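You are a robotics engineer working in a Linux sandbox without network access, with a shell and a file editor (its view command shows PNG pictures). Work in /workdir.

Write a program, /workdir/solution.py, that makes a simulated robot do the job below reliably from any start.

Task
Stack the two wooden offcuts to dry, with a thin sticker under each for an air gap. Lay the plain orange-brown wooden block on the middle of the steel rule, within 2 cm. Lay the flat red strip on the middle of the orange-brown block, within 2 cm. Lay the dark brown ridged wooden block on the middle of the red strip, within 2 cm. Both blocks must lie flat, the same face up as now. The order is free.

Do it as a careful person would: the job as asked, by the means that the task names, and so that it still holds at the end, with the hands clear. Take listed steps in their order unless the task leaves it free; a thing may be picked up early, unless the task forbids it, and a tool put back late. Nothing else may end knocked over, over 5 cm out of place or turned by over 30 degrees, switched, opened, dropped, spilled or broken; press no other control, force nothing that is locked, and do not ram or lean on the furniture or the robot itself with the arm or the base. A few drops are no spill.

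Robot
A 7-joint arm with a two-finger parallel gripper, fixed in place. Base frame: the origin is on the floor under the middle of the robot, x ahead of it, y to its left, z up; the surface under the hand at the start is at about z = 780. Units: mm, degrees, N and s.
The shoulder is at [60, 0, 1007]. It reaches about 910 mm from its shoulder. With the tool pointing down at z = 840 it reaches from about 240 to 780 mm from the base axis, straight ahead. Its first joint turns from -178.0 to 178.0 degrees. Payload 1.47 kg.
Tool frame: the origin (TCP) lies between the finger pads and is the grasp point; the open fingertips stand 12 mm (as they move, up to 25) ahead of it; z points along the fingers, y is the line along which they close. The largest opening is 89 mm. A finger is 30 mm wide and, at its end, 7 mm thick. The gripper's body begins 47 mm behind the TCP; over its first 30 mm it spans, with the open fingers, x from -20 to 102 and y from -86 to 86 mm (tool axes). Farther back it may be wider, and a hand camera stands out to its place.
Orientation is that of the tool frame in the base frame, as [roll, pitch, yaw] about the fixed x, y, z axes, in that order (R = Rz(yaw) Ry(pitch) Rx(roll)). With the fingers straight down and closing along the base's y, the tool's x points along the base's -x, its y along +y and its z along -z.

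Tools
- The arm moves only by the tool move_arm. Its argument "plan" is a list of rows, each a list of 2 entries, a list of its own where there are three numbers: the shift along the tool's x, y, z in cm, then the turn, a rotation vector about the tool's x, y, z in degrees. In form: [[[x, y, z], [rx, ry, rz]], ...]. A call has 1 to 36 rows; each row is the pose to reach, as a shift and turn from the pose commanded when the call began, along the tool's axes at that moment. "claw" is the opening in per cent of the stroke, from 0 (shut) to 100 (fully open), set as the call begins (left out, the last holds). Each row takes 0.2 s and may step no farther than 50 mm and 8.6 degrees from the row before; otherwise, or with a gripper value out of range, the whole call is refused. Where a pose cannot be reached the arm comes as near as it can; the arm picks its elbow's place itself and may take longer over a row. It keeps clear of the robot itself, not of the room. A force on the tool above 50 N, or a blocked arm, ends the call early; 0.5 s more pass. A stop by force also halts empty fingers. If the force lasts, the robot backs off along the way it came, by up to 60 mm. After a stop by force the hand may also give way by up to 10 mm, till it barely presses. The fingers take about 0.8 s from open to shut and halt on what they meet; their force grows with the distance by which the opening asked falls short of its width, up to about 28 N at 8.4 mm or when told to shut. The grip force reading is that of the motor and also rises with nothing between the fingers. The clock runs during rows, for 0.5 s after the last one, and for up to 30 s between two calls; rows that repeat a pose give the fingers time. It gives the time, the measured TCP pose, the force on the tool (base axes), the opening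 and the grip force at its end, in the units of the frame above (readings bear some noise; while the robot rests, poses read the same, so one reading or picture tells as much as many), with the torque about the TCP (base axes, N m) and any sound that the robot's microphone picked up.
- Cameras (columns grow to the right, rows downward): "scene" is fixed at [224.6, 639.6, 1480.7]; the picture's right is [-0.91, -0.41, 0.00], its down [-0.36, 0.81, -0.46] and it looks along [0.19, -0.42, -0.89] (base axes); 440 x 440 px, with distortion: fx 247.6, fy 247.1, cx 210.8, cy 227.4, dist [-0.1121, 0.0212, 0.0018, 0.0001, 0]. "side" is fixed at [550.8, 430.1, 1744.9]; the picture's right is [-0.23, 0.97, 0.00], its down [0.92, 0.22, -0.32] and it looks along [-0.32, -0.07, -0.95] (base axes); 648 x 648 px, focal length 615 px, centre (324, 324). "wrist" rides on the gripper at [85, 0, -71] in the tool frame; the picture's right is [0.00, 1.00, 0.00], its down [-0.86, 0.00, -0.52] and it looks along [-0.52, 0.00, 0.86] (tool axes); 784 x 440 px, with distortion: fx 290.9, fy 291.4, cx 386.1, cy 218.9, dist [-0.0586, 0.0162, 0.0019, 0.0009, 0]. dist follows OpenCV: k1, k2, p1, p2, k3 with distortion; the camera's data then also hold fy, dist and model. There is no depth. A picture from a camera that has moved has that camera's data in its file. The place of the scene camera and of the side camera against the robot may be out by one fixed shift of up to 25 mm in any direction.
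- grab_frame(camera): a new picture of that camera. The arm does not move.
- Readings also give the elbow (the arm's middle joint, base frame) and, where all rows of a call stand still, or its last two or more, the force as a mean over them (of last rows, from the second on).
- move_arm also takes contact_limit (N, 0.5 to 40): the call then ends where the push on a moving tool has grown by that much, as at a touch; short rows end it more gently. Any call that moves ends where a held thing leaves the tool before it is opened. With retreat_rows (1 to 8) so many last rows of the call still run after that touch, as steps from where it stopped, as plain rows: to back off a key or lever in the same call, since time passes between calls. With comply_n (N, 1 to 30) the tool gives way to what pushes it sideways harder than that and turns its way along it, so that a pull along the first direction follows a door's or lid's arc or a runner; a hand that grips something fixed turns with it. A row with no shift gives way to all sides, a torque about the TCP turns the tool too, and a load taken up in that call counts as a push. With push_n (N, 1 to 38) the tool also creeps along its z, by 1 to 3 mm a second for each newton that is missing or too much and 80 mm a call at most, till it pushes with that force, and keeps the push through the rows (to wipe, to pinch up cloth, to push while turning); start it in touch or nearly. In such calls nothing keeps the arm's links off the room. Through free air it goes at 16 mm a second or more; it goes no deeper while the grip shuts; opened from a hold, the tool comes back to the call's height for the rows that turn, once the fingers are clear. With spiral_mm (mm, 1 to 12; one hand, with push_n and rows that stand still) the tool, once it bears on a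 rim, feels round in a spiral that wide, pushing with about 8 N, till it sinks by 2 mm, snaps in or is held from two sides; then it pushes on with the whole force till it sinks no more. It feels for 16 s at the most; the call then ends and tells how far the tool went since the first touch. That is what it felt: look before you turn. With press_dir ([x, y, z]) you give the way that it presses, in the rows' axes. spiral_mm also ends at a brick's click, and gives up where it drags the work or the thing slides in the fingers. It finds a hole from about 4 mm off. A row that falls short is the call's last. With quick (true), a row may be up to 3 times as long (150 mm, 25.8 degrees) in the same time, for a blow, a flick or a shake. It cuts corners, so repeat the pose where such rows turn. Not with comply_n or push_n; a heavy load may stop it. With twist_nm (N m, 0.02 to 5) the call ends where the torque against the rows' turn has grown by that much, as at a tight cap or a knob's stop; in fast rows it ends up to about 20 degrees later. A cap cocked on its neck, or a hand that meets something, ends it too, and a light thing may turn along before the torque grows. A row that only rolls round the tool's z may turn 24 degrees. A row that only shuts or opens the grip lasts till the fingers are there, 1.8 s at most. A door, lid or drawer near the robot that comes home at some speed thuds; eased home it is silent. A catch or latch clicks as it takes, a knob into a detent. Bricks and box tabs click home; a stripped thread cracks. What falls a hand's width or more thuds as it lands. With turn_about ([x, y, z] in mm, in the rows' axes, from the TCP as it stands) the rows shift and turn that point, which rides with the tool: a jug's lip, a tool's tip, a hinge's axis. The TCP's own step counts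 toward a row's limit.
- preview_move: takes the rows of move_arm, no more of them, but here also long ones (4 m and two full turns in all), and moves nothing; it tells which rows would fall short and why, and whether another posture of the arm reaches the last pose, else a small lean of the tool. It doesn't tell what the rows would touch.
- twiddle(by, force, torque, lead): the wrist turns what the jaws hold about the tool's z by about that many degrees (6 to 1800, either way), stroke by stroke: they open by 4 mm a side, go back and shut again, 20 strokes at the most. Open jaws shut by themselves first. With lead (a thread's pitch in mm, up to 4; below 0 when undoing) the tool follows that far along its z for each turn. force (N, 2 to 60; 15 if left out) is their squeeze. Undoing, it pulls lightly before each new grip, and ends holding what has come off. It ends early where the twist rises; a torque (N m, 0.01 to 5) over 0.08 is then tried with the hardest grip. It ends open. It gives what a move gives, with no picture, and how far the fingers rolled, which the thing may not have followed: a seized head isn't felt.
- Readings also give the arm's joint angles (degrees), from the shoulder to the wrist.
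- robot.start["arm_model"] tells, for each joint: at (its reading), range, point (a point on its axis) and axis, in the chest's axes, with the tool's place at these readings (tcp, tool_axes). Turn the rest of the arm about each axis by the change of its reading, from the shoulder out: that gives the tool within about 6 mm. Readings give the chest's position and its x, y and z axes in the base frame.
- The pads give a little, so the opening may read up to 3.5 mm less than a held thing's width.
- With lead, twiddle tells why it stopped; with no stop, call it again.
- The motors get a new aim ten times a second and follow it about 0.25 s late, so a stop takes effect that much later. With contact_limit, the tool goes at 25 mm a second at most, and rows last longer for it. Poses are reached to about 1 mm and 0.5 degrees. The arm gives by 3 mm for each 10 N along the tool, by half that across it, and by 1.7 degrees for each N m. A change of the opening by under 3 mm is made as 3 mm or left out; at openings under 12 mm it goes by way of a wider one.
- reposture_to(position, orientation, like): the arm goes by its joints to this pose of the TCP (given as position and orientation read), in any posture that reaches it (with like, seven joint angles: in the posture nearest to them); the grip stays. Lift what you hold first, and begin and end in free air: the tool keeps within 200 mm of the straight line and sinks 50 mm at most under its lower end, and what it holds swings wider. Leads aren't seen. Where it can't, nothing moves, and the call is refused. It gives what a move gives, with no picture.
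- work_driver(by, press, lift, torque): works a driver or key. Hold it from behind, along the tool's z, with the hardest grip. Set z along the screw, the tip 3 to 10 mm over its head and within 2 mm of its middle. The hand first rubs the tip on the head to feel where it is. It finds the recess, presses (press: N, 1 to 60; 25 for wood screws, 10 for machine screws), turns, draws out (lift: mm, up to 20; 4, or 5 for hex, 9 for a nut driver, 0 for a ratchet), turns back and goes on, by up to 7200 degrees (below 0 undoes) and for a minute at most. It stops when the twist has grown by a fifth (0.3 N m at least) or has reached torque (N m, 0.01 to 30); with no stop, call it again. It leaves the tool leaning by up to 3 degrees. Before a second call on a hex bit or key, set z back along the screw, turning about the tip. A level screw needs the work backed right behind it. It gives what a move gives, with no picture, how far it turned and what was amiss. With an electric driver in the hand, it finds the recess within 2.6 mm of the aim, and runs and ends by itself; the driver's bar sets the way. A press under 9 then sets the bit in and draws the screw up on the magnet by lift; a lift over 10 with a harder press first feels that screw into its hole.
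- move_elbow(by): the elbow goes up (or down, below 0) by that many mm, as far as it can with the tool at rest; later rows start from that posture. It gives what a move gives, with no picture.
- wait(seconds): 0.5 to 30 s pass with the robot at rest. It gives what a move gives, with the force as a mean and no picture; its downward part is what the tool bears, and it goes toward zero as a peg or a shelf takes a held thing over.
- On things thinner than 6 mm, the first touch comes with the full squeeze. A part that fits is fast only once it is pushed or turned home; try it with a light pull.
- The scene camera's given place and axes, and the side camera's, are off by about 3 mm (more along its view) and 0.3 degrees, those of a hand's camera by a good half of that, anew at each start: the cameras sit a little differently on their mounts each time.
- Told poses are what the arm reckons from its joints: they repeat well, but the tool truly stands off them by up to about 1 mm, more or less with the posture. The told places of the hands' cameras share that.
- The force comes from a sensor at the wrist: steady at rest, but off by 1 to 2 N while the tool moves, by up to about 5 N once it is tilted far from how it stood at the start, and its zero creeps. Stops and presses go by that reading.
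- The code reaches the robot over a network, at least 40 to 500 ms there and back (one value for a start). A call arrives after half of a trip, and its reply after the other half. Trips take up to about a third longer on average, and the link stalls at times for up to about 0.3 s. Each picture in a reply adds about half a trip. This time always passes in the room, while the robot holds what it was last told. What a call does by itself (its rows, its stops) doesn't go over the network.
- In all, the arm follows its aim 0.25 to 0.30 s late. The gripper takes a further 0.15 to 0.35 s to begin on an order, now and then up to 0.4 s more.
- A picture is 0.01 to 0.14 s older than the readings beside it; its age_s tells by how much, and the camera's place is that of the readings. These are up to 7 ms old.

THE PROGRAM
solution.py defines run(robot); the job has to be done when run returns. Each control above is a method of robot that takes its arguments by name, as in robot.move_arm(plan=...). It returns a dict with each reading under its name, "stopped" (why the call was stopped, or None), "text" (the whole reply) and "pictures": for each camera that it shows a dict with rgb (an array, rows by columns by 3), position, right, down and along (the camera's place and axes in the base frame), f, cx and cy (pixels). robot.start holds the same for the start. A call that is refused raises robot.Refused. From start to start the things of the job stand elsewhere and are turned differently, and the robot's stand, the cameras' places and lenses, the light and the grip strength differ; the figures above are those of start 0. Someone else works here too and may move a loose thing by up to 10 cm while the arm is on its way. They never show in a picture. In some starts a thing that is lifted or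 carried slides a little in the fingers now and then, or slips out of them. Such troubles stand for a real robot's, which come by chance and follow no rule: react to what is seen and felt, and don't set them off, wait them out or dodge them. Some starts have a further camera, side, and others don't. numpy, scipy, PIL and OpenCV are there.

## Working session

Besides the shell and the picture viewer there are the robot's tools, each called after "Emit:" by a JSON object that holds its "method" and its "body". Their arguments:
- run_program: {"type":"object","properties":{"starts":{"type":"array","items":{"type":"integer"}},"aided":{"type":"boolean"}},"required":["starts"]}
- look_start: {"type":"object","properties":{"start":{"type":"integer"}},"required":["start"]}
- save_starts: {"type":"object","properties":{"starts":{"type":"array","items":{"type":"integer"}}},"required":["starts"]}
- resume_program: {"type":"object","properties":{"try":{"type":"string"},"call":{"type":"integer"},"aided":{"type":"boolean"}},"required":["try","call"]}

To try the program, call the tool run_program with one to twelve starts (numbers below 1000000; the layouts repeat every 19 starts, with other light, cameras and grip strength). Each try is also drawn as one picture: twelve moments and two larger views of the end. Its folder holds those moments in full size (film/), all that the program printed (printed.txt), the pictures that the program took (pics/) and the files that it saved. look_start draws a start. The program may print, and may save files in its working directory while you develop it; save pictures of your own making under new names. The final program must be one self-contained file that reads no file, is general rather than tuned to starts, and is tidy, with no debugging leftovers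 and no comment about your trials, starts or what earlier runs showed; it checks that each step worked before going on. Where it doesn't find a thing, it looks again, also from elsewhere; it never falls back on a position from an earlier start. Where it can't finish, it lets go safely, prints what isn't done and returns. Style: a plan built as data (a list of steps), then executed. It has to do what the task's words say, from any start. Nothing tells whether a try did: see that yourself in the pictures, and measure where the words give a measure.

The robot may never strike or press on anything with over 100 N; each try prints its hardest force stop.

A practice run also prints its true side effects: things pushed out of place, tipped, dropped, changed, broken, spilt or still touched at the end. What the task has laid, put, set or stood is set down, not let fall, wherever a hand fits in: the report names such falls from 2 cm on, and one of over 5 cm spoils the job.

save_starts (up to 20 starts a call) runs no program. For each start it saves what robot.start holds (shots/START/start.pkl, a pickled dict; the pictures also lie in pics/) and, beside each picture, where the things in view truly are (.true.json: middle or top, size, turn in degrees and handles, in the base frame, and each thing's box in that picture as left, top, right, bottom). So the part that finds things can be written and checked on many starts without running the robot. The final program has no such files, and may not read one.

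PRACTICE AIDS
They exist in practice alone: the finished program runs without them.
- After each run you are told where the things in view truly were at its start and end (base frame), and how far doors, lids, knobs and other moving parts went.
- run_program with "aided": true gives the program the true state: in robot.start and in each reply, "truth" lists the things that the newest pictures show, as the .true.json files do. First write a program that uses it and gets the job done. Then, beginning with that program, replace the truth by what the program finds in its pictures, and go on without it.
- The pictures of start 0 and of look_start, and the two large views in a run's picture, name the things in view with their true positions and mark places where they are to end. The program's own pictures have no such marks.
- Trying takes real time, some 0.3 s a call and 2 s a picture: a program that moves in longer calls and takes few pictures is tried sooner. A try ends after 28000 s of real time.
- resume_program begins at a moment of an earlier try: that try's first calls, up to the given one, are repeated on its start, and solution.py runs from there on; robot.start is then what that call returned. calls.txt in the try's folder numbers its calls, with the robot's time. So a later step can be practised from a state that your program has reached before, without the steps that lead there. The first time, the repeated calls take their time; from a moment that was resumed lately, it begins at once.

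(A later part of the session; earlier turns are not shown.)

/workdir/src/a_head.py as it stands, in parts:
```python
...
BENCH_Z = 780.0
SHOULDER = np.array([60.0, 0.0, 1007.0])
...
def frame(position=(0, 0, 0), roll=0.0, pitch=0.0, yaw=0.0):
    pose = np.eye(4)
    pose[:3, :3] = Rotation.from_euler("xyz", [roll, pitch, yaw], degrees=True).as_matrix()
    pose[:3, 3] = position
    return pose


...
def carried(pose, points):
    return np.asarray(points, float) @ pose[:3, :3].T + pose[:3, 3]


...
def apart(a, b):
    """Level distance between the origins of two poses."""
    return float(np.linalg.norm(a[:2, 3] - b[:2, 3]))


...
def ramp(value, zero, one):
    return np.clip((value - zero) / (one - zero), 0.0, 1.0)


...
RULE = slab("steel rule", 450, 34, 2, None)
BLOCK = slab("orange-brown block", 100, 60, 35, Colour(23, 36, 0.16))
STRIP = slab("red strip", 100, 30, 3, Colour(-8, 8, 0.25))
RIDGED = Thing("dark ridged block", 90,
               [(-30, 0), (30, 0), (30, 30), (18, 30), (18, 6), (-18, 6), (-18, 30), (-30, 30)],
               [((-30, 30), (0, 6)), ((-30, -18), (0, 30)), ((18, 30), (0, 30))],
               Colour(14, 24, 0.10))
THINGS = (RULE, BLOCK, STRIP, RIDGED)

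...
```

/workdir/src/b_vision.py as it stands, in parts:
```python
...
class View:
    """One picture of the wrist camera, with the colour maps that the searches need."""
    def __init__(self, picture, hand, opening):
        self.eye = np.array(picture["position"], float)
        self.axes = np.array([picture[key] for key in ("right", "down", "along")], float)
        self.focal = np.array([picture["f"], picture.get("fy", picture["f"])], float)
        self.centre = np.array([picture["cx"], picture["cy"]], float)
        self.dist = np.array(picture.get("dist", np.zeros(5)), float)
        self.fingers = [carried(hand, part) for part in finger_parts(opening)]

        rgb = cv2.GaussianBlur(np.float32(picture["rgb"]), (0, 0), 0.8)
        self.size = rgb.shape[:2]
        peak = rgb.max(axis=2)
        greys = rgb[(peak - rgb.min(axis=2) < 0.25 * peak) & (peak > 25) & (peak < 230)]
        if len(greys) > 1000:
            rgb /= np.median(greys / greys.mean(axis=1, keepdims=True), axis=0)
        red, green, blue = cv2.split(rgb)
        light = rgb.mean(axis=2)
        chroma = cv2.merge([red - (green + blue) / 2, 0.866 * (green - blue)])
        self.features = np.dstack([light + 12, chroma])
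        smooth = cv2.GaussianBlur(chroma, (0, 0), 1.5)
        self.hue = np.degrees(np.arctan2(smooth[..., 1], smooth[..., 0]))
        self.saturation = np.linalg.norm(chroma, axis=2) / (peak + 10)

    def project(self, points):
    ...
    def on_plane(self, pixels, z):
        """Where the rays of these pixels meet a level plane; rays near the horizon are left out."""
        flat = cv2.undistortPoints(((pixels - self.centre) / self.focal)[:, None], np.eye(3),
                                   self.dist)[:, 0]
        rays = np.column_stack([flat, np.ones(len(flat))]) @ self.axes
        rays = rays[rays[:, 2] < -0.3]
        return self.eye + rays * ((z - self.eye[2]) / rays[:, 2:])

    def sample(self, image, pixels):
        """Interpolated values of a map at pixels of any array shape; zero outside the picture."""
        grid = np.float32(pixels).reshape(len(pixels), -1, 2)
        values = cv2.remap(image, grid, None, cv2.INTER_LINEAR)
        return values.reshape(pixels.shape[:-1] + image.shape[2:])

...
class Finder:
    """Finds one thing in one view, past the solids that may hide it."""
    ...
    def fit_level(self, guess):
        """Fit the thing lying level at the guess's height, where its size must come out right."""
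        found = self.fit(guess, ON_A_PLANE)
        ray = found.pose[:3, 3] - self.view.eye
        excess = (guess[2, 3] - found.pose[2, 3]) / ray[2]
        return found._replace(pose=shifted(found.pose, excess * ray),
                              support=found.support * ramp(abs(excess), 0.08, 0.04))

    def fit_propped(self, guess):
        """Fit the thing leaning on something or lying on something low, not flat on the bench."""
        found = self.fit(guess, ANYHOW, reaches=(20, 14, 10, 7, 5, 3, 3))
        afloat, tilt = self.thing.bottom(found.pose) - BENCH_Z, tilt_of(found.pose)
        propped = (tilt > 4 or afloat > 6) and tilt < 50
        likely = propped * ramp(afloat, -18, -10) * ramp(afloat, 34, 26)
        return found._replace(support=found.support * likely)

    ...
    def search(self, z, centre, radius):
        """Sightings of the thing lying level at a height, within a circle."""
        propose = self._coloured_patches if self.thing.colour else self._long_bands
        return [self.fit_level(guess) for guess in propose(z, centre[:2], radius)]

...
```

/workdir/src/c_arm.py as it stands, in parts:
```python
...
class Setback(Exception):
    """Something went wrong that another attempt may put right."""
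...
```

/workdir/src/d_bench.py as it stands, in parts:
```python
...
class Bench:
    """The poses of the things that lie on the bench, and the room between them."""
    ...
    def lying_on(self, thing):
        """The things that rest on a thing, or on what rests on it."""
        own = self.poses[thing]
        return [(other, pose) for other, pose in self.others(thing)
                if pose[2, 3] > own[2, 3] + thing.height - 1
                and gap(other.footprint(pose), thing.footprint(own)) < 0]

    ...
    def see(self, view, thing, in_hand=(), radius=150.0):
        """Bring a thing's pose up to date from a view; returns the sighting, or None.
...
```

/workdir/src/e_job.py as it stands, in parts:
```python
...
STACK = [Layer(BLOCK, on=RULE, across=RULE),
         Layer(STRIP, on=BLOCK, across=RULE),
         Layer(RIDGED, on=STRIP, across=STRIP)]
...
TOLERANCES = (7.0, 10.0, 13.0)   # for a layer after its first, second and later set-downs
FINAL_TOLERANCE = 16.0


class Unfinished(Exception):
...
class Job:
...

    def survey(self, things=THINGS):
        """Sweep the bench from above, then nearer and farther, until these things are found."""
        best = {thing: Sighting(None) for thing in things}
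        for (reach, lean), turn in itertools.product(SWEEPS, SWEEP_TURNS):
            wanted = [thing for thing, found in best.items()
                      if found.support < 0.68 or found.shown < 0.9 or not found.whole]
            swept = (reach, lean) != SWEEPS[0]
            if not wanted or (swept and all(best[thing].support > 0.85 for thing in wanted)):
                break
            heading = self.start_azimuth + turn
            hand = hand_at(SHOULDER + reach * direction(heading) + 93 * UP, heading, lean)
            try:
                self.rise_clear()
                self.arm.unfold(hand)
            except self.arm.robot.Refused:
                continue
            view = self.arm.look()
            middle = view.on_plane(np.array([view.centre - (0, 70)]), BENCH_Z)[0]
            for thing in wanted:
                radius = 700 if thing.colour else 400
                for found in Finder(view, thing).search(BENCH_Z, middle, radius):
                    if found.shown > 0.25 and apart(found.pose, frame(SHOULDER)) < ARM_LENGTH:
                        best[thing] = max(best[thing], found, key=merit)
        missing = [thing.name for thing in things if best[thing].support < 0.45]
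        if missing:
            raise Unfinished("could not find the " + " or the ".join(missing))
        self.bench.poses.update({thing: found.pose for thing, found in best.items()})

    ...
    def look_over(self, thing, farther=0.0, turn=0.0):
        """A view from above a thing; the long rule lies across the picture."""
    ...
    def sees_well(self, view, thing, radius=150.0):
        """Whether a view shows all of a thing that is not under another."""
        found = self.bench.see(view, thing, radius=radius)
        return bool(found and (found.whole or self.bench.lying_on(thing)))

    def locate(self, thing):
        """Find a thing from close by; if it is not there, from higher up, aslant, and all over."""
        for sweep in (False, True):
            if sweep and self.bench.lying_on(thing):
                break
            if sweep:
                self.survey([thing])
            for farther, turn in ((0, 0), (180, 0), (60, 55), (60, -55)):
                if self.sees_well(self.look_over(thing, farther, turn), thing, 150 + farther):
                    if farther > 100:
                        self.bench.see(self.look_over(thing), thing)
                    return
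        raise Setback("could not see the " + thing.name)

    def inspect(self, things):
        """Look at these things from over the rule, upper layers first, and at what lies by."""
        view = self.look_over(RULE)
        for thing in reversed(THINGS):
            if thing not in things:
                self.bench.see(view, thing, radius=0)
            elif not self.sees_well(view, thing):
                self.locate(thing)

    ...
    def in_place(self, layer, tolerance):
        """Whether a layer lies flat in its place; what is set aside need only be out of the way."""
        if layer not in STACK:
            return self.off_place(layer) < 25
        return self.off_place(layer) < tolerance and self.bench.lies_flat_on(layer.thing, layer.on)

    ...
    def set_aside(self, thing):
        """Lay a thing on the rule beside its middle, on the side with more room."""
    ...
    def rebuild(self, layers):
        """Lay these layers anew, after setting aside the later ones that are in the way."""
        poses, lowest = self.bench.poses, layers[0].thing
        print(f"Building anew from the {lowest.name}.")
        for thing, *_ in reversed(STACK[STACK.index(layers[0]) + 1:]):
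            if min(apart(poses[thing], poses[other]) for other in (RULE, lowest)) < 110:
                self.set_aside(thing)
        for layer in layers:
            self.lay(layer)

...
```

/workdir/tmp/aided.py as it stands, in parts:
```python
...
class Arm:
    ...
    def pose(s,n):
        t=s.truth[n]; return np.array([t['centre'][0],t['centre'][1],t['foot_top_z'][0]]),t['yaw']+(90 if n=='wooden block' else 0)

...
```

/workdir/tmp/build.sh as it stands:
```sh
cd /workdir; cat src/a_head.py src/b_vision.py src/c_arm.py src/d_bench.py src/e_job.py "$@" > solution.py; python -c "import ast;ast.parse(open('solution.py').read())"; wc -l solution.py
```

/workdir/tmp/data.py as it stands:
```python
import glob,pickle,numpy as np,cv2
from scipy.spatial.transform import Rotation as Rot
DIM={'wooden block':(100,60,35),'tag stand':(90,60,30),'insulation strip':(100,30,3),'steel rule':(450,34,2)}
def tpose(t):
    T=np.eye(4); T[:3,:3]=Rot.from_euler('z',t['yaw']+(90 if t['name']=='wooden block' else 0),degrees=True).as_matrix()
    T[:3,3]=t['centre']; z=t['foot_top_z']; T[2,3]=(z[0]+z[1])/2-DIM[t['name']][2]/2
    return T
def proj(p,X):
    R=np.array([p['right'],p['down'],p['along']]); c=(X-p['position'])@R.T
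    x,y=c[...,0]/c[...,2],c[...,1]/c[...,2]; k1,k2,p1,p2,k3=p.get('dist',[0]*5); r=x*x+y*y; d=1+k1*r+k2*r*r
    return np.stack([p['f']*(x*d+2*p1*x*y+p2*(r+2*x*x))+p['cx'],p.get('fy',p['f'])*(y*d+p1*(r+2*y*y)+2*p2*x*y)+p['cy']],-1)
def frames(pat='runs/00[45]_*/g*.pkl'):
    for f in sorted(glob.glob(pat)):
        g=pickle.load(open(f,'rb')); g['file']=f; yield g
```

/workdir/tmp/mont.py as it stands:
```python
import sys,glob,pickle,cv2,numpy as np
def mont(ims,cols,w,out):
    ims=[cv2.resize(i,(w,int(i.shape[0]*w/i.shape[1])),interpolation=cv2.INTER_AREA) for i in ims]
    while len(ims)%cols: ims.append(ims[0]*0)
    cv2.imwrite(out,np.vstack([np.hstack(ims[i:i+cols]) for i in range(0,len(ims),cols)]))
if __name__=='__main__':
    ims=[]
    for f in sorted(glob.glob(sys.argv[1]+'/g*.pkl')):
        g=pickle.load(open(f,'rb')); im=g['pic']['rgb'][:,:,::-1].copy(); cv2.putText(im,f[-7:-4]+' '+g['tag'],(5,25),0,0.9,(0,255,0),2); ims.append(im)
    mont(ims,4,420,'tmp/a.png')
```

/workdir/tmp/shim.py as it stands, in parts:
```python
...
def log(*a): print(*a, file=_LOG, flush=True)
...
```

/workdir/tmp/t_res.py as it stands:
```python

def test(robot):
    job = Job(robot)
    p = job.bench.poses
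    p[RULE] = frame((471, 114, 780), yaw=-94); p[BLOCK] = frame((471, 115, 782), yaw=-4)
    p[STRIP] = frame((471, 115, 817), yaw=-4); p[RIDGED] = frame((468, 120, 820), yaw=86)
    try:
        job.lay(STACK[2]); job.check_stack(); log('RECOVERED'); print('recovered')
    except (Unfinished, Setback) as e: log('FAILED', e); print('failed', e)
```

```bash
cd /workdir && cat > tmp/d025.py <<'E'
import sys; sys.path.insert(0,'tmp')
from data import *
exec(''.join(open('src/'+f).read() for f in ('a_head.py','b_vision.py','c_arm.py','d_bench.py')))
for g in list(frames('runs/025_*/g*.pkl'))[:22]:
    hand=frame(g['position'],*g['orientation'])
    if hand[2,3]<1090: continue
    v=View(g['pic'],hand,g['width']); m=v.on_plane(np.array([v.centre-(0,70)]),BENCH_Z)[0]
    F=[f for f in Finder(v,STRIP).search(BENCH_Z,m,700) if f.support>.3]
    if F: f=max(F,key=merit); print(g['file'][-8:],f.pose[:2,3].round(),round(f.support,2),round(f.shown,2),f.whole)
E
python tmp/d025.py; python - <<'E'
def sub(f,a,b):
    s=open(f).read(); assert s.count(a)==1,(f,a,s.count(a)); open(f,'w').write(s.replace(a,b))
J='src/e_job.py'
s=open(J).read()
a=s.index('    def locate(self'); b=s.index('    def inspect(self')
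s=s[:a]+'''    def spot(self, thing):
        """Whether a thing is seen near its known place: from close by, higher up or aslant."""
        for farther, turn in ((0, 0), (180, 0), (60, 55), (60, -55)):
            if self.sees_well(self.look_over(thing, farther, turn), thing, 150 + farther):
                if farther > 100:
                    self.bench.see(self.look_over(thing), thing)
                return True
        return False

    def locate(self, thing):
        """Find a thing near its known place, else under a stray upper layer, else anywhere."""
        poses = self.bench.poses
        if self.spot(thing):
            return
        for layer in reversed(STACK[THINGS.index(thing):]):
            near = apart(poses[layer.thing], poses[thing]) < NEARBY
            if near and not self.in_place(layer, FINAL_TOLERANCE):
                self.set_aside(layer.thing)
                if self.spot(thing):
                    return
        if not self.bench.lying_on(thing):
            self.survey([thing], least=0.7)
            if self.spot(thing):
                return
        raise Setback("could not see the " + thing.name)

'''+s[b:]
open(J,'w').write(s)
sub(J,"def survey(self, things=THINGS):","def survey(self, things=THINGS, least=0.45):")
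sub(J,"if best[thing].support < 0.45]","if best[thing].support < least]")
sub(J,"for other in (RULE, lowest)) < 110:","for other in (RULE, lowest)) < NEARBY:")
sub(J,'''FINAL_TOLERANCE = 16.0
''','''FINAL_TOLERANCE = 16.0
NEARBY = 110.0                   # things with middles this close may touch or hide each other
''')
sub('src/a_head.py',"THINGS = (RULE, BLOCK, STRIP, RIDGED)","THINGS = (RULE, BLOCK, STRIP, RIDGED)   # from the bottom of the stack to its top")
E
sh tmp/build.sh tmp/shim.py tmp/t_res.py
```

```text
g005.pkl [ 932. -256.] 0.59 0.51 False
g015.pkl [ 931. -261.] 0.32 1.0 True
1245 solution.py
```

Emit:
{"method": "resume_program", "body": {"try": "023_start1032", "call": 92, "aided": true}}

```text
start 1032: the program ran to its end; ended at 691 s after 240 calls; force stops 0; side effects: none; picture: runs/026_start1032/film.png
truly, at the start (base frame, mm): wooden block middle [406.0, 451.0, 797.0], turned 0.0 degrees; steel rule middle [471.0, 114.0, 781.0], turned -94.0 degrees; insulation strip middle [450.0, -443.0, 781.0], turned 0.0 degrees; tag stand middle [597.0, -149.0, 795.0], turned 0.0 degrees
truly, at the end (base frame, mm): wooden block middle [470.0, 113.0, 799.0], turned -95.0 degrees; steel rule middle [471.0, 114.0, 781.0], turned -94.0 degrees; insulation strip middle [472.0, 116.0, 818.0], turned -4.0 degrees; tag stand middle [467.0, -16.0, 797.0], turned -4.0 degrees; marker pen middle [588.0, 262.0, 785.0], turned -3.0 degrees; charger lead middle [763.0, 105.0, 785.0]; black cable cutting middle [796.0, -85.0, 788.0], turned -7.0 degrees; black cable cutting middle [785.0, -107.0, 788.0], turned -7.0 degrees; black cable cutting middle [773.0, -128.0, 788.0], turned -7.0 degrees; black cable cutting middle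 [762.0, -149.0, 788.0], turned -7.0 degrees; bent wire middle [877.0, 49.0, 795.0], turned 0.0 degrees; hand micrometer middle [558.0, 495.0, 788.0], turned -12.0 degrees; bent wire middle [904.0, 54.0, 796.0], turned 12.0 degrees; hand micrometer thimble middle [620.0, 504.0, 789.0], turned to -0.0 degrees (shut 0.0, open 360.0)
truly, parts that move: hand micrometer thimble turns from 0 (shut) to 360 (open) degrees: -0 at the start, -0 to -0 on the way, -0 at the end; register cupboard right door turns from 0 (shut) to 105 (open) degrees: 0 at the start, 0 to 0 on the way, 0 at the end; stationery cupboard left door turns from 0 (shut) to 105 (open) degrees: 0 at the start, 0 to 0 on the way, 0 at the end
Building anew from the red strip.
Trying again: there was no room for the fingers beside the red strip.
Trying again: what the red strip is to lie on has shifted.
Trying again: could not see the red strip.
Trying again: could not see the red strip.
Trying again: could not see the red strip.
Trying again: could not see the red strip.
Trying again: could not see the red strip.
Trying again: could not see the red strip.
Trying again: could not see the red strip.
Trying again: could not see the red strip.
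Trying again: could not see the red strip.
Trying again: could not see the red strip.
Trying again: could not see the red strip.
Trying again: could not see the red strip.
Trying again: could not see the red strip.
Trying again: could not see the red strip.
Trying again: could not see the red strip.
Trying again: could not see the red strip.
Trying again: could not see the red strip.
Trying again: could not see the red strip.
failed the red strip would not come to lie on the orange-brown block
```

```bash
cd /workdir && n=$(grep -n "has shifted" runs/026_start1032/log.txt | head -1 | cut -d: -f1); sed -n "$((n-38)),$((n+42))p" runs/026_start1032/log.txt | grep -v " move \|snap" | cut -c1-150
```

```text
   choose_grasp [406.6, 163.5, 800.7] h-4.2 t0.0 open 46.0 room -1.3 (0.2s)
slide_free red strip
      truth insulation strip [516.0, 188.0, 783.0] -5.0 1
!! pick Setback('there was no room for the fingers beside the red strip')
locate red strip
   see red strip [513.7, 187.0, 780.0] h175.0 t0.0 sup 1.00 sh 1.00 True (0.0s)
pick red strip
   choose_grasp [553.5, 183.5, 798.7] h-5.0 t0.0 open 46.0 room 7.4 (0.2s)
   see red strip [511.8, 187.1, 780.0] h175.0 t0.0 sup 0.98 sh 1.00 True (0.0s)
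   see_held NONE (0.0s)
carry red strip
   plan_route -78,36,49 -53,24,49 -27,13,49 -2,1,49 (0.1s)
      truth insulation strip [514.0, 187.0, 830.0] -5.0 1
   see_held [-37.4, 1.2, 22.8] h180.0 t0.3 -> [-37.4, 1.2, 22.8] h180.0 t0.3 (0.0s)
   see orange-brown block [488.4, 101.4, 786.7] h78.3 t9.5 sup 0.70 sh 0.50 True (2.9s)
      truth insulation strip [472.0, 116.0, 829.0] -4.0 1
   see_held [-37.9, 0.7, 23.2] h180.0 t0.6 -> [-37.9, 0.7, 23.2] h180.0 t0.6 (0.0s)
   see orange-brown block NONE (1.4s)
!! carry Setback('what the red strip is to lie on has shifted')
set_down
      truth insulation strip [472.0, 117.0, 825.0] -4.0 1
      truth insulation strip [471.0, 116.0, 819.0] -4.0 1
      truth insulation strip [473.0, 116.0, 819.0] -4.0 1
let_go
inspect red strip orange-brown block
   see dark ridged block [465.4, -17.1, 782.0] h-3.9 t0.0 sup 0.81 sh 1.00 True (0.1s)
   see red strip NONE (1.1s)
locate red strip
   see red strip NONE (1.3s)
   see red strip NONE (1.2s)
   see red strip NONE (1.1s)
   see red strip NONE (1.2s)
!! locate Setback('could not see the red strip')
!! inspect Setback('could not see the red strip')
inspect red strip orange-brown block
   see dark ridged block [465.4, -17.1, 782.0] h-3.9 t0.0 sup 0.78 sh 1.00 True (0.1s)
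   see red strip NONE (1.2s)
locate red strip
   see red strip NONE (1.2s)
```

```bash
cd /workdir && cat > tmp/ev6.py <<'E'
"""all logged sightings against the logged truth"""
import re,glob,numpy as np
NM={'orange-brown block':'wooden block','dark ridged block':'tag stand','red strip':'insulation strip','steel rule':'steel rule'}
rows=[]
for f in sorted(glob.glob('runs/0*/log.txt')):
    if f[5:8]<'008': continue
    T={}; held=False
    for l in open(f):
        m=re.search(r'truth (.*?) (\[.*?\]) (\S+) (\S+)',l)
        if m: T[m[1]]=(np.array(eval(m[2])),float(m[4]))
        if l.startswith('carry'): held=True
        if l.startswith(('let_go','locate','inspect')): held=False
        m=re.search(r'see (.*?) (\[.*?\]) h(\S+) t(\S+) sup (\S+) sh (\S+) (\w+)',l)
        if m and NM[m[1]] in T:
            p=np.array(eval(m[2])); t,tt=T[NM[m[1]]]; e=np.linalg.norm((p-t)[:2])
            prop=float(m[4])>4 or min(abs(p[2]-z) for z in (780,782,783,785,810,812,815,817,820))>1.5
            rows.append((f[5:-8],m[1],held,prop,e,float(m[4]),tt,float(m[5]),float(m[6])))
print(len(rows))
P=[r for r in rows if r[3]]
print('propped',len(P)); print(' weak:',[(r[0],r[1][:5],r[2],round(r[4]),r[5],r[6],r[7],r[8]) for r in P if r[7]<.85 or r[8]<.7 or r[4]>12])
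L=[r for r in rows if not r[3]]
print('level off by >9:',[(r[0],r[1][:5],r[2],round(r[4]),r[7],r[8]) for r in L if r[4]>9])
for n in NM:
    for h in (0,1):
        x=[r[7] for r in L if r[1]==n and r[2]==h]
        if x: print(n,h,len(x),np.percentile(x,[0,2,10,50]).round(2))
E
python tmp/ev6.py; sed -n '/    def see(self/,/    def room/p' src/d_bench.py
```

```text
1374
propped 98
 weak: [('008_start11', 'red s', False, 7, 20.6, 0.0, 1.0, 0.25), ('008_start11', 'red s', False, 5, 16.8, 0.0, 1.0, 0.25), ('012_start12', 'dark ', False, 8, 28.1, 27.0, 0.82, 1.0), ('012_start12', 'dark ', False, 6, 25.8, 24.0, 0.82, 1.0), ('012_start12', 'dark ', False, 6, 23.1, 23.0, 0.83, 1.0), ('012_start12', 'dark ', False, 6, 24.7, 23.0, 0.84, 1.0), ('012_start12', 'dark ', False, 7, 38.0, 38.0, 0.84, 1.0), ('012_start14', 'dark ', False, 6, 24.1, 24.0, 0.84, 1.0), ('012_start14', 'dark ', False, 7, 25.1, 24.0, 0.83, 1.0), ('012_start14', 'dark ', False, 5, 24.1, 24.0, 0.84, 1.0), ('012_start14', 'dark ', False, 6, 24.7, 24.0, 0.84, 1.0), ('012_start14', 'red s', False, 8, 19.3, 0.0, 1.0, 0.25), ('012_start14', 'dark ', False, 9, 32.0, 31.0, 0.82, 1.0), ('012_start14', 'red s', False, 9, 19.5, 0.0, 1.0, 0.26), ('013_start14', 'orang', True, 15, 7.5, 0.0, 0.62, 0.38), ('020_start7', 'red s', False, 2, 38.0, 35.0, 0.6, 1.0), ('021_start121', 'orang', False, 3, 12.1, 11.0, 0.83, 1.0), ('021_start140', 'orang', False, 2, 10.7, 10.0, 0.81, 1.0), ('026_start1032', 'dark ', False, 9, 28.6, 28.0, 0.8, 1.0), ('026_start1032', 'dark ', False, 11, 26.8, 28.0, 0.81, 1.0), ('026_start1032', 'orang', True, 22, 9.5, 0.0, 0.7, 0.5)]
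level off by >9: [('009_start1', 'red s', False, 22, 1.0, 1.0), ('010_start17', 'red s', False, 11, 1.0, 0.31)]
orange-brown block 0 304 [0.6  0.73 0.89 0.99]
orange-brown block 1 85 [0.61 0.73 0.83 0.97]
dark ridged block 0 302 [0.63 0.67 0.72 0.83]
red strip 0 313 [0.61 0.67 1.   1.  ]
red strip 1 23 [0.71 0.72 0.88 1.  ]
steel rule 0 215 [0.68 0.7  0.93 1.  ]
steel rule 1 34 [0.6  0.61 0.82 1.  ]
    def see(self, view, thing, in_hand=(), radius=150.0):
        """Bring a thing's pose up to date from a view; returns the sighting, or None.

        The known pose gives way only to a clearly better sighting that shows both ends.
        """
        known = self.poses[thing]
        hiders = self.lying_on(thing) + list(in_hand)
        finder = Finder(view, thing,
                        [carried(pose, part) for other, pose in hiders for part in other.boxes])

        def best_of(sightings):
            telling = [found for found in sightings if found.whole or agree(found.pose, known)]
            return max(telling, default=Sighting(known),
                       key=lambda found: merit(found) * (1.2 if agree(found.pose, known) else 1))

        refit = finder.fit_propped if self.is_propped(thing) else finder.fit_level
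        best = best_of([refit(known)])
        if radius and best.support < 0.7:
            heights = {BENCH_Z} | {round(other.top(pose)) for other, pose in self.tall(thing)
                                   if thing.colour and apart(pose, known) < radius}
            for height in heights:
                best = best_of([best] + finder.search(height, known[:3, 3], radius))
        if radius and thing.colour and best.support < 0.7:
            propped = best_of(finder.search_propped(known[:3, 3], radius))
            best = propped if propped.support > best.support + 0.1 else best
        if best.support < SEEN or best.shown < 0.15:
            return None
        pose = best.pose
        if not best.whole:
            pose = pose @ frame(carried(np.linalg.inv(pose), known[:3, 3]) * (1, 0, 0))
        afloat = pose[2, 3] - self.level_under(thing, pose)
        if tilt_of(pose) < 4 and afloat < 4:
            pose = shifted(pose, -afloat * UP)
        self.poses[thing] = pose
        return best

    def room(self, solids, obstacles):
```

```bash
cd /workdir && python - <<'E'
def sub(f,a,b):
    s=open(f).read(); assert s.count(a)==1,(f,a,s.count(a)); open(f,'w').write(s.replace(a,b))
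V='src/b_vision.py'
sub(V,'''        """Fit the thing leaning on something or lying on something low, not flat on the bench."""
''','''        """Fit the thing leaning or lying on something low; for that, most of it must be in view."""
''')
sub(V,'''        return found._replace(support=found.support * likely)''','''        return found._replace(support=found.support * likely * ramp(found.shown, 0.5, 0.7))''')
E
sh tmp/build.sh tmp/shim.py tmp/t_res.py; cat tmp/t_drop2.py | tail -25
```

```text
1245 solution.py

def test(robot):
    job = Job(robot); job.survey(); job.make_room(); job.lay(STACK[0]); job.lay(STACK[1])
    k = int(robot.start['position'][0])
    rng = np.random.default_rng(k)
    sc = [(22, 3, 0, 0), (60, 10, 0, 0), (45, 5, 0, 0), (70, 15, 0, 1), (35, 0, 0, 0)]
    if k % 2: sc = [(50, 20, 5, 0), (85, 25, 0, 1), (38, 12, 0, 0), (66, 0, 0, 0), (28, 30, 0, 0)]
    for x, y, yaw, moving in sc:
        drop(job, RIDGED, x, y, yaw, moving)
        try: job.lay(STACK[2]); job.check_stack(); log('RECOVERED')
        except (Unfinished, Setback) as e: log('FAILED', e); return
```

Emit:
{"method": "resume_program", "body": {"try": "023_start1032", "call": 92, "aided": true}}

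```text
start 1032: the program ran to its end; ended at 613 s after 257 calls; force stops 0; side effects: none; picture: runs/027_start1032/film.png
truly, at the start (base frame, mm): wooden block middle [406.0, 451.0, 797.0], turned 0.0 degrees; steel rule middle [471.0, 114.0, 781.0], turned -94.0 degrees; insulation strip middle [450.0, -443.0, 781.0], turned 0.0 degrees; tag stand middle [597.0, -149.0, 795.0], turned 0.0 degrees
truly, at the end (base frame, mm): wooden block middle [470.0, 113.0, 799.0], turned -95.0 degrees; steel rule middle [471.0, 114.0, 781.0], turned -94.0 degrees; insulation strip middle [468.0, 112.0, 818.0], turned -5.0 degrees; tag stand middle [469.0, 110.0, 834.0], turned 85.0 degrees; marker pen middle [588.0, 262.0, 785.0], turned -3.0 degrees; charger lead middle [763.0, 105.0, 785.0]; black cable cutting middle [796.0, -85.0, 788.0], turned -7.0 degrees; black cable cutting middle [785.0, -107.0, 788.0], turned -7.0 degrees; black cable cutting middle [773.0, -128.0, 788.0], turned -7.0 degrees; bent wire middle [877.0, 49.0, 795.0], turned 0.0 degrees; hand micrometer middle [558.0, 495.0, 788.0], turned -12.0 degrees; black cable cutting middle [762.0, -149.0, 788.0], turned -7.0 degrees
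truly, parts that move: hand micrometer thimble turns from 0 (shut) to 360 (open) degrees: -0 at the start, -0 to -0 on the way, -0 at the end; register cupboard right door turns from 0 (shut) to 105 (open) degrees: 0 at the start, 0 to 0 on the way, 0 at the end; stationery cupboard left door turns from 0 (shut) to 105 (open) degrees: 0 at the start, 0 to 0 on the way, 0 at the end
Trying again: a move was stopped in row 3: the held thing left the tool.
Building anew from the red strip.
Trying again: there was no room for the fingers beside the red strip.
Building anew from the orange-brown block.
Trying again: a move was stopped in row 4: the held thing left the tool.
Trying again: there was no room for the fingers beside the red strip.
Trying again: a move was stopped in row 2: the held thing left the tool.
Trying again: the red strip was no longer where it had been.
Trying again: the red strip was no longer where it had been.
Trying again: a move was stopped in row 5: the held thing left the tool.
Trying again: a move was stopped in row 2: the held thing left the tool.
recovered
```

```bash
cd /workdir && grep -v " move \|snap\|see_held\|plan_route\|steel rule \[" runs/027_start1032/log.txt | cut -c1-120 | sed -n '38,135p'
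```

```text
      truth tag stand [465.0, -16.0, 797.0] -4.0 1
let_go
inspect dark ridged block steel rule
   see dark ridged block [463.6, -16.6, 782.0] h-4.5 t0.0 sup 0.79 sh 1.00 True (0.1s)
   see red strip NONE (0.0s)
   see orange-brown block NONE (0.0s)
   see red strip [456.6, 159.9, 782.0] h175.8 t0.0 sup 1.00 sh 1.00 True (0.4s)
   see orange-brown block NONE (0.0s)
lay red strip
locate red strip
   see red strip [457.9, 159.6, 782.0] h175.9 t0.0 sup 1.00 sh 1.00 True (0.0s)
pick red strip
   choose_grasp [408.0, 163.2, 800.7] h-4.1 t0.0 open 46.0 room -2.8 (0.1s)
slide_free red strip
      truth insulation strip [515.0, 188.0, 783.0] -5.0 1
!! pick Setback('there was no room for the fingers beside the red strip')
locate red strip
   see red strip [513.4, 186.9, 780.0] h174.7 t0.0 sup 1.00 sh 1.00 True (0.0s)
pick red strip
   choose_grasp [553.3, 183.2, 798.7] h-5.3 t0.0 open 46.0 room 6.9 (0.2s)
   see red strip [511.0, 186.9, 780.0] h174.8 t0.0 sup 0.89 sh 1.00 True (0.0s)
      truth insulation strip [515.0, 187.0, 783.0] -6.0 1
carry red strip
      truth insulation strip [514.0, 187.0, 830.0] -6.0 1
   see orange-brown block NONE (2.4s)
      truth insulation strip [472.0, 116.0, 830.0] -5.0 1
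      truth insulation strip [472.0, 116.0, 830.0] -4.0 1
   see orange-brown block NONE (2.0s)
set_down
      truth insulation strip [472.0, 116.0, 819.0] -4.0 1
let_go
inspect red strip orange-brown block
   see dark ridged block [463.2, -16.9, 782.0] h-4.3 t0.0 sup 0.81 sh 1.00 True (0.1s)
   see red strip [470.8, 114.7, 817.0] h175.6 t0.0 sup 1.00 sh 1.00 True (0.0s)
   see orange-brown block NONE (0.9s)
locate orange-brown block
   see orange-brown block [475.5, 97.5, 782.0] h-4.2 t0.0 sup 0.97 sh 0.72 True (1.4s)
set_aside red strip
lay red strip
locate red strip
   see red strip [469.9, 114.6, 817.0] h175.5 t0.0 sup 1.00 sh 1.00 True (0.0s)
pick red strip
   choose_grasp [469.9, 114.6, 835.7] h-4.5 t0.0 open 46.0 room 70.6 (0.1s)
   see red strip [470.2, 114.6, 817.0] h175.6 t0.0 sup 1.00 sh 1.00 True (0.0s)
carry red strip
      truth insulation strip [472.0, 114.0, 830.0] -4.0 0
      truth insulation strip [474.0, 158.0, 783.0] -5.0 180
let_go
locate red strip
   see red strip [471.6, 157.3, 782.0] h175.0 t0.0 sup 1.00 sh 1.00 True (0.2s)
pick red strip
   choose_grasp [421.8, 161.6, 800.7] h-5.0 t0.0 open 46.0 room -10.3 (0.2s)
slide_free red strip
      truth insulation strip [515.0, 177.0, 783.0] -5.0 179
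!! pick Setback('there was no room for the fingers beside the red strip')
locate red strip
   see red strip [513.2, 175.9, 780.0] h174.7 t0.0 sup 1.00 sh 1.00 True (0.0s)
pick red strip
   choose_grasp [563.0, 171.3, 798.7] h-5.3 t0.0 open 46.0 room 11.6 (0.2s)
   see red strip [510.6, 176.1, 780.0] h174.8 t0.0 sup 0.76 sh 1.00 True (0.0s)
carry red strip
      truth insulation strip [517.0, 175.0, 783.0] -5.0 179
let_go
locate red strip
   see red strip [514.7, 173.8, 780.0] h175.0 t0.0 sup 1.00 sh 1.00 True (0.0s)
pick red strip
   choose_grasp [559.5, 169.9, 798.7] h-5.0 t0.0 open 46.0 room 8.5 (0.1s)
   see red strip NONE (0.6s)
!! pick Setback('the red strip was no longer where it had been')
locate red strip
   see red strip [514.5, 173.9, 780.0] h174.9 t0.0 sup 1.00 sh 1.00 True (0.0s)
pick red strip
   choose_grasp [559.3, 169.9, 798.7] h-5.1 t0.0 open 46.0 room 8.3 (0.1s)
   see red strip NONE (0.2s)
!! pick Setback('the red strip was no longer where it had been')
locate red strip
   see red strip [514.7, 173.8, 780.0] h175.0 t0.0 sup 1.00 sh 1.00 True (0.0s)
pick red strip
   choose_grasp [559.5, 169.9, 798.7] h-5.0 t0.0 open 46.0 room 8.5 (0.1s)
   see red strip [513.2, 174.0, 780.0] h175.1 t0.0 sup 0.80 sh 1.00 True (0.0s)
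      truth insulation strip [518.0, 173.0, 783.0] -4.0 179
carry red strip
      truth insulation strip [517.0, 173.0, 809.0] -4.0 179
      truth insulation strip [494.0, 226.0, 783.0] -11.0 180
let_go
inspect red strip steel rule
   see dark ridged block [463.4, -16.9, 782.0] h-4.3 t0.0 sup 0.77 sh 1.00 True (0.1s)
   see red strip [491.6, 225.5, 782.0] h169.4 t0.0 sup 1.00 sh 1.00 True (0.3s)
   see orange-brown block NONE (0.0s)
lay orange-brown block
inspect orange-brown block steel rule
   see dark ridged block [463.5, -16.8, 782.0] h-4.3 t0.0 sup 0.82 sh 1.00 True (0.1s)
   see red strip [491.9, 224.7, 782.0] h169.3 t0.0 sup 1.00 sh 1.00 True (0.0s)
   see orange-brown block NONE (0.6s)
locate orange-brown block
   see orange-brown block NONE (0.7s)
   see orange-brown block NONE (0.7s)
   see orange-brown block NONE (0.7s)
```

```bash
cd /workdir && cat > tmp/d027.py <<'E'
import sys; sys.path.insert(0,'tmp')
from data import *
from mont import mont
exec(''.join(open('src/'+f).read() for f in ('a_head.py','b_vision.py','c_arm.py','d_bench.py')))
NM={'wooden block':BLOCK,'tag stand':RIDGED,'insulation strip':STRIP,'steel rule':RULE}
ims=[]
for g in list(frames('runs/027_*/g*.pkl')):
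    hand=frame(g['position'],*g['orientation']); W={NM[n]:tpose(t) for n,t in g['truth'].items()}
    if g['width']<85 or apart(hand,W[BLOCK])>30 or abs(W[RIDGED][2,3]-782)>3: continue
    v=View(g['pic'],hand,g['width']); b=Bench(); b.poses=dict(W)
    F=Finder(v,BLOCK,[carried(p,x) for o,p in b.lying_on(BLOCK) for x in o.boxes]); s=F.fit_level(W[BLOCK])
    px=v.project(carried(W[BLOCK],BLOCK.inner_points)); px=np.int32(px[v.sample(F.clear,px)>.9])
    if not len(px): continue
    rgb=g['pic']['rgb'][px[:,1],px[:,0]]
    print(g['file'][-8:],'z%d'%hand[2,3],'cov',bool(b.lying_on(BLOCK)),'sup %.2f'%s.support,'hue',np.percentile(v.hue[px[:,1],px[:,0]],[10,50,90]).round(),'rgb',np.median(rgb,0),'like %.2f'%F.like[px[:,1],px[:,0]].mean())
    c=np.int32(px.mean(0)); ims.append(np.ascontiguousarray(g['pic']['rgb'][max(c[1]-110,0):max(c[1]-110,0)+220,c[0]-130:c[0]+130,::-1]))
mont(ims[:12],6,260,'tmp/a.png')
E
python tmp/d027.py
```

```text
g015.pkl z972 cov False sup 0.04 hue [29. 39. 52.] rgb [255. 211. 146.] like 0.57
g016.pkl z899 cov False sup 0.38 hue [25. 36. 49.] rgb [254.  202.  131.5] like 0.68
g023.pkl z972 cov True sup 0.37 hue [26. 39. 54.] rgb [255. 211. 145.] like 0.59
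g024.pkl z897 cov True sup 0.96 hue [25. 29. 37.] rgb [251.5 179.  117.5] like 0.95
g025.pkl z899 cov True sup 0.91 hue [25. 31. 43.] rgb [255.  191.5 124.5] like 0.84
g041.pkl z972 cov False sup 0.00 hue [27. 41. 56.] rgb [255.  216.5 150. ] like 0.49
g042.pkl z972 cov False sup 0.00 hue [28. 40. 54.] rgb [255.  214.  147.5] like 0.53
g043.pkl z896 cov False sup 0.46 hue [25. 36. 51.] rgb [255.  206.  137.5] like 0.69
g045.pkl z956 cov False sup 0.33 hue [25. 37. 52.] rgb [255.  207.  144.5] like 0.68
g046.pkl z957 cov False sup 0.00 hue [28. 42. 54.] rgb [255. 212. 134.] like 0.54
g052.pkl z894 cov False sup 0.76 hue [25. 35. 49.] rgb [254. 202. 135.] like 0.75
g053.pkl z897 cov False sup 0.98 hue [25. 32. 44.] rgb [254.  193.5 128. ] like 0.84
g056.pkl z972 cov False sup 0.41 hue [28. 36. 50.] rgb [255. 206. 141.] like 0.65
g057.pkl z896 cov False sup 0.93 hue [25. 33. 44.] rgb [255. 197. 133.] like 0.82
g058.pkl z897 cov False sup 0.06 hue [25. 38. 55.] rgb [255.  212.  142.5] like 0.59
g060.pkl z896 cov False sup 0.77 hue [25. 34. 49.] rgb [255.  203.  136.5] like 0.75
g065.pkl z971 cov False sup 0.00 hue [30. 45. 60.] rgb [255.  220.5 154.5] like 0.40
g066.pkl z896 cov False sup 0.81 hue [25. 33. 48.] rgb [255.  200.  131.5] like 0.77
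g073.pkl z971 cov True sup 0.61 hue [28. 33. 45.] rgb [254. 190. 134.] like 0.76
```

View /workdir/tmp/a.png

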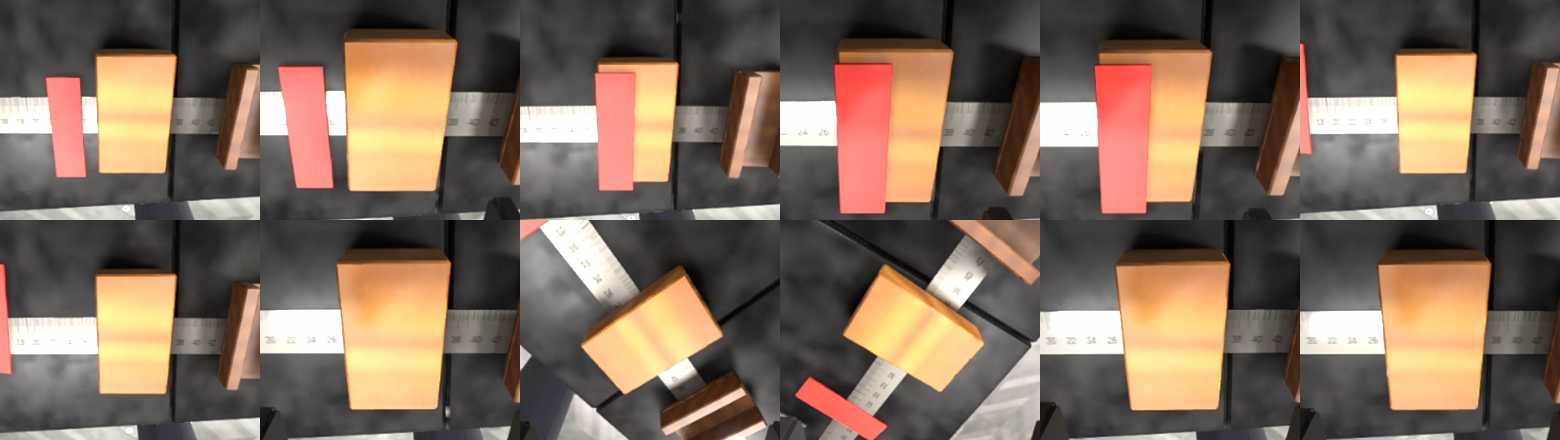

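```bash
cd /workdir && grep -n "truth wooden\|^!!" runs/027_start1032/log.txt | cut -c1-110 | head -8; python - <<'E'
def sub(f,a,b):
    s=open(f).read(); assert s.count(a)==1,(f,a,s.count(a)); open(f,'w').write(s.replace(a,b))
V='src/b_vision.py'
sub(V,'''        peak = rgb.max(axis=2)
''','''        peak, burnt = rgb.max(axis=2), rgb[..., 0] > 242
''')
sub(V,'''        self.saturation = np.linalg''','''        # Where the red channel is at its limit, orange comes out as yellow.
        self.hue[burnt & (self.hue > 30) & (self.hue < 68)] = 30
        self.saturation = np.linalg''')
E
python tmp/d027.py | cut -c1-45; cat > tmp/ev7.py <<'E'
"""survey frames: true and best false sighting of each coloured thing"""
import sys; sys.path.insert(0,'tmp')
from data import *
exec(''.join(open('src/'+f).read() for f in ('a_head.py','b_vision.py','c_arm.py','d_bench.py')))
NM={'wooden block':BLOCK}
n=0; Fs=[]; Ts=[]
for g in frames(sys.argv[1]):
    hand=frame(g['position'],*g['orientation'])
    if hand[2,3]<1090 or 'wooden block' not in g['truth']: continue
    T=tpose(g['truth']['wooden block']); v=View(g['pic'],hand,g['width']); m=v.on_plane(np.array([v.centre-(0,70)]),BENCH_Z)[0]
    F=[f for f in Finder(v,BLOCK).search(BENCH_Z,m,700) if f.shown>.25 and apart(f.pose,frame(SHOULDER))<910]; n+=1
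    fa=max([f.support for f in F if apart(f.pose,T)>60],default=0); Fs.append(fa)
    t=max([f.support for f in F if apart(f.pose,T)<12],default=0)
    if t: Ts.append(t)
print(n,'false max',np.sort(Fs)[-4:].round(2),'true',len(Ts),np.percentile(Ts,[0,10,50]).round(2))
E
(python tmp/ev7.py 'runs/0[012][01345789]_*/g*.pkl' > tmp/ev7.out 2>&1 &); python tmp/ev2.py src 'runs/0[012][0147]_*/g*.pkl' | tail -12; sleep 15; cat tmp/ev7.out
```

```text
2:      truth wooden block [470.0, 113.0, 799.0] -95.0 0
39:      truth wooden block [471.0, 111.0, 799.0] -93.0 0
46:      truth wooden block [477.0, 99.0, 799.0] -94.0 0
49:!! carry Setback('a move was stopped in row 3: the held thing left the tool')
117:!! pick Setback('there was no room for the fingers beside the red strip')
195:!! carry Setback('a move was stopped in row 4: the held thing left the tool')
212:!! pick Setback('there was no room for the fingers beside the red strip')
234:!! carry Setback('a move was stopped in row 2: the held thing left the tool')
g015.pkl z972 cov False sup 0.97 hue [29. 30.
g016.pkl z899 cov False sup 0.96 hue [25. 30.
g023.pkl z972 cov True sup 0.96 hue [26. 30. 
g024.pkl z897 cov True sup 0.97 hue [25. 29. 
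g025.pkl z899 cov True sup 0.95 hue [25. 30. 
g041.pkl z972 cov False sup 0.97 hue [27. 30.
g042.pkl z972 cov False sup 0.95 hue [28. 30.
g043.pkl z896 cov False sup 0.96 hue [25. 30.
g045.pkl z956 cov False sup 0.94 hue [25. 30.
g046.pkl z957 cov False sup 0.96 hue [28. 30.
g052.pkl z894 cov False sup 0.94 hue [25. 30.
g053.pkl z897 cov False sup 1.00 hue [25. 30.
g056.pkl z972 cov False sup 0.96 hue [28. 30.
g057.pkl z896 cov False sup 0.96 hue [25. 30.
g058.pkl z897 cov False sup 0.97 hue [25. 30.
g060.pkl z896 cov False sup 0.99 hue [25. 30.
g065.pkl z971 cov False sup 0.96 hue [30. 30.
g066.pkl z896 cov False sup 0.96 hue [25. 30.
g073.pkl z971 cov True sup 0.96 hue [28. 30. 
004_start0/g018.pkl orange-brown block True err 4.6 None
004_start16/g018.pkl orange-brown block True err 2.1 None
011_start13/g026.pkl orange-brown block True err 0.3 None
011_start2/g001.pkl orange-brown block False err 7.6 [0.99 0.84 1.  ]
024_start1032/g000.pkl red strip False err 1.2 None
('dark ridged block', False) 50 / 50 err max 5.0 mean 1.8 sup min 0.78 shown min 0.61
('orange-brown block', False) 32 / 32 err max 4.3 mean 1.5 sup min 0.95 shown min 1.0
('orange-brown block', True) 54 / 57 err max 4.6 mean 1.9 sup min 0.66 shown min 0.3
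('red strip', False) 24 / 25 err max 4.9 mean 1.8 sup min 0.76 shown min 1.0
('red strip', True) 34 / 34 err max 4.0 mean 1.7 sup min 1.0 shown min 0.22
('steel rule', False) 23 / 23 err max 4.9 mean 1.5 sup min 1.0 shown min 1.0
('steel rule', True) 90 / 90 err max 5.1 mean 1.8 sup min 0.96 shown min 0.61
Traceback (most recent call last):
  File "/workdir/tmp/ev7.py", line 7, in <module>
    for g in frames(sys.argv[1]):
             ~~~~~~^^^^^^^^^^^^^
  File "/workdir/tmp/data.py", line 14, in frames
    g=pickle.load(open(f,'rb')); g['file']=f; yield g
                                 ~^^^^^^^^
TypeError: 'tuple' object does not support item assignment
```

```bash
cd /workdir && sh tmp/build.sh && wc -l solution.py && awk 'length>100' solution.py | head; grep -n -i -E "truth|pickle|open\(|start [0-9]|trial" solution.py | head; python -c "import ast;ast.parse(open('solution.py').read())"; ls runs | tail -20
```

```text
1191 solution.py
1191 solution.py
349:            def misses(trial):
350:                pixels = self.view.project(carried(pose_at(trial), points))
021_start140
021_start7
022_start1014
022_start1020
023_start1024
023_start1025
023_start1026
023_start1027
023_start1028
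023_start1029
023_start1030
023_start1031
023_start1032
023_start1033
023_start1034
023_start1035
024_start1032
025_start1032
026_start1032
027_start1032
```

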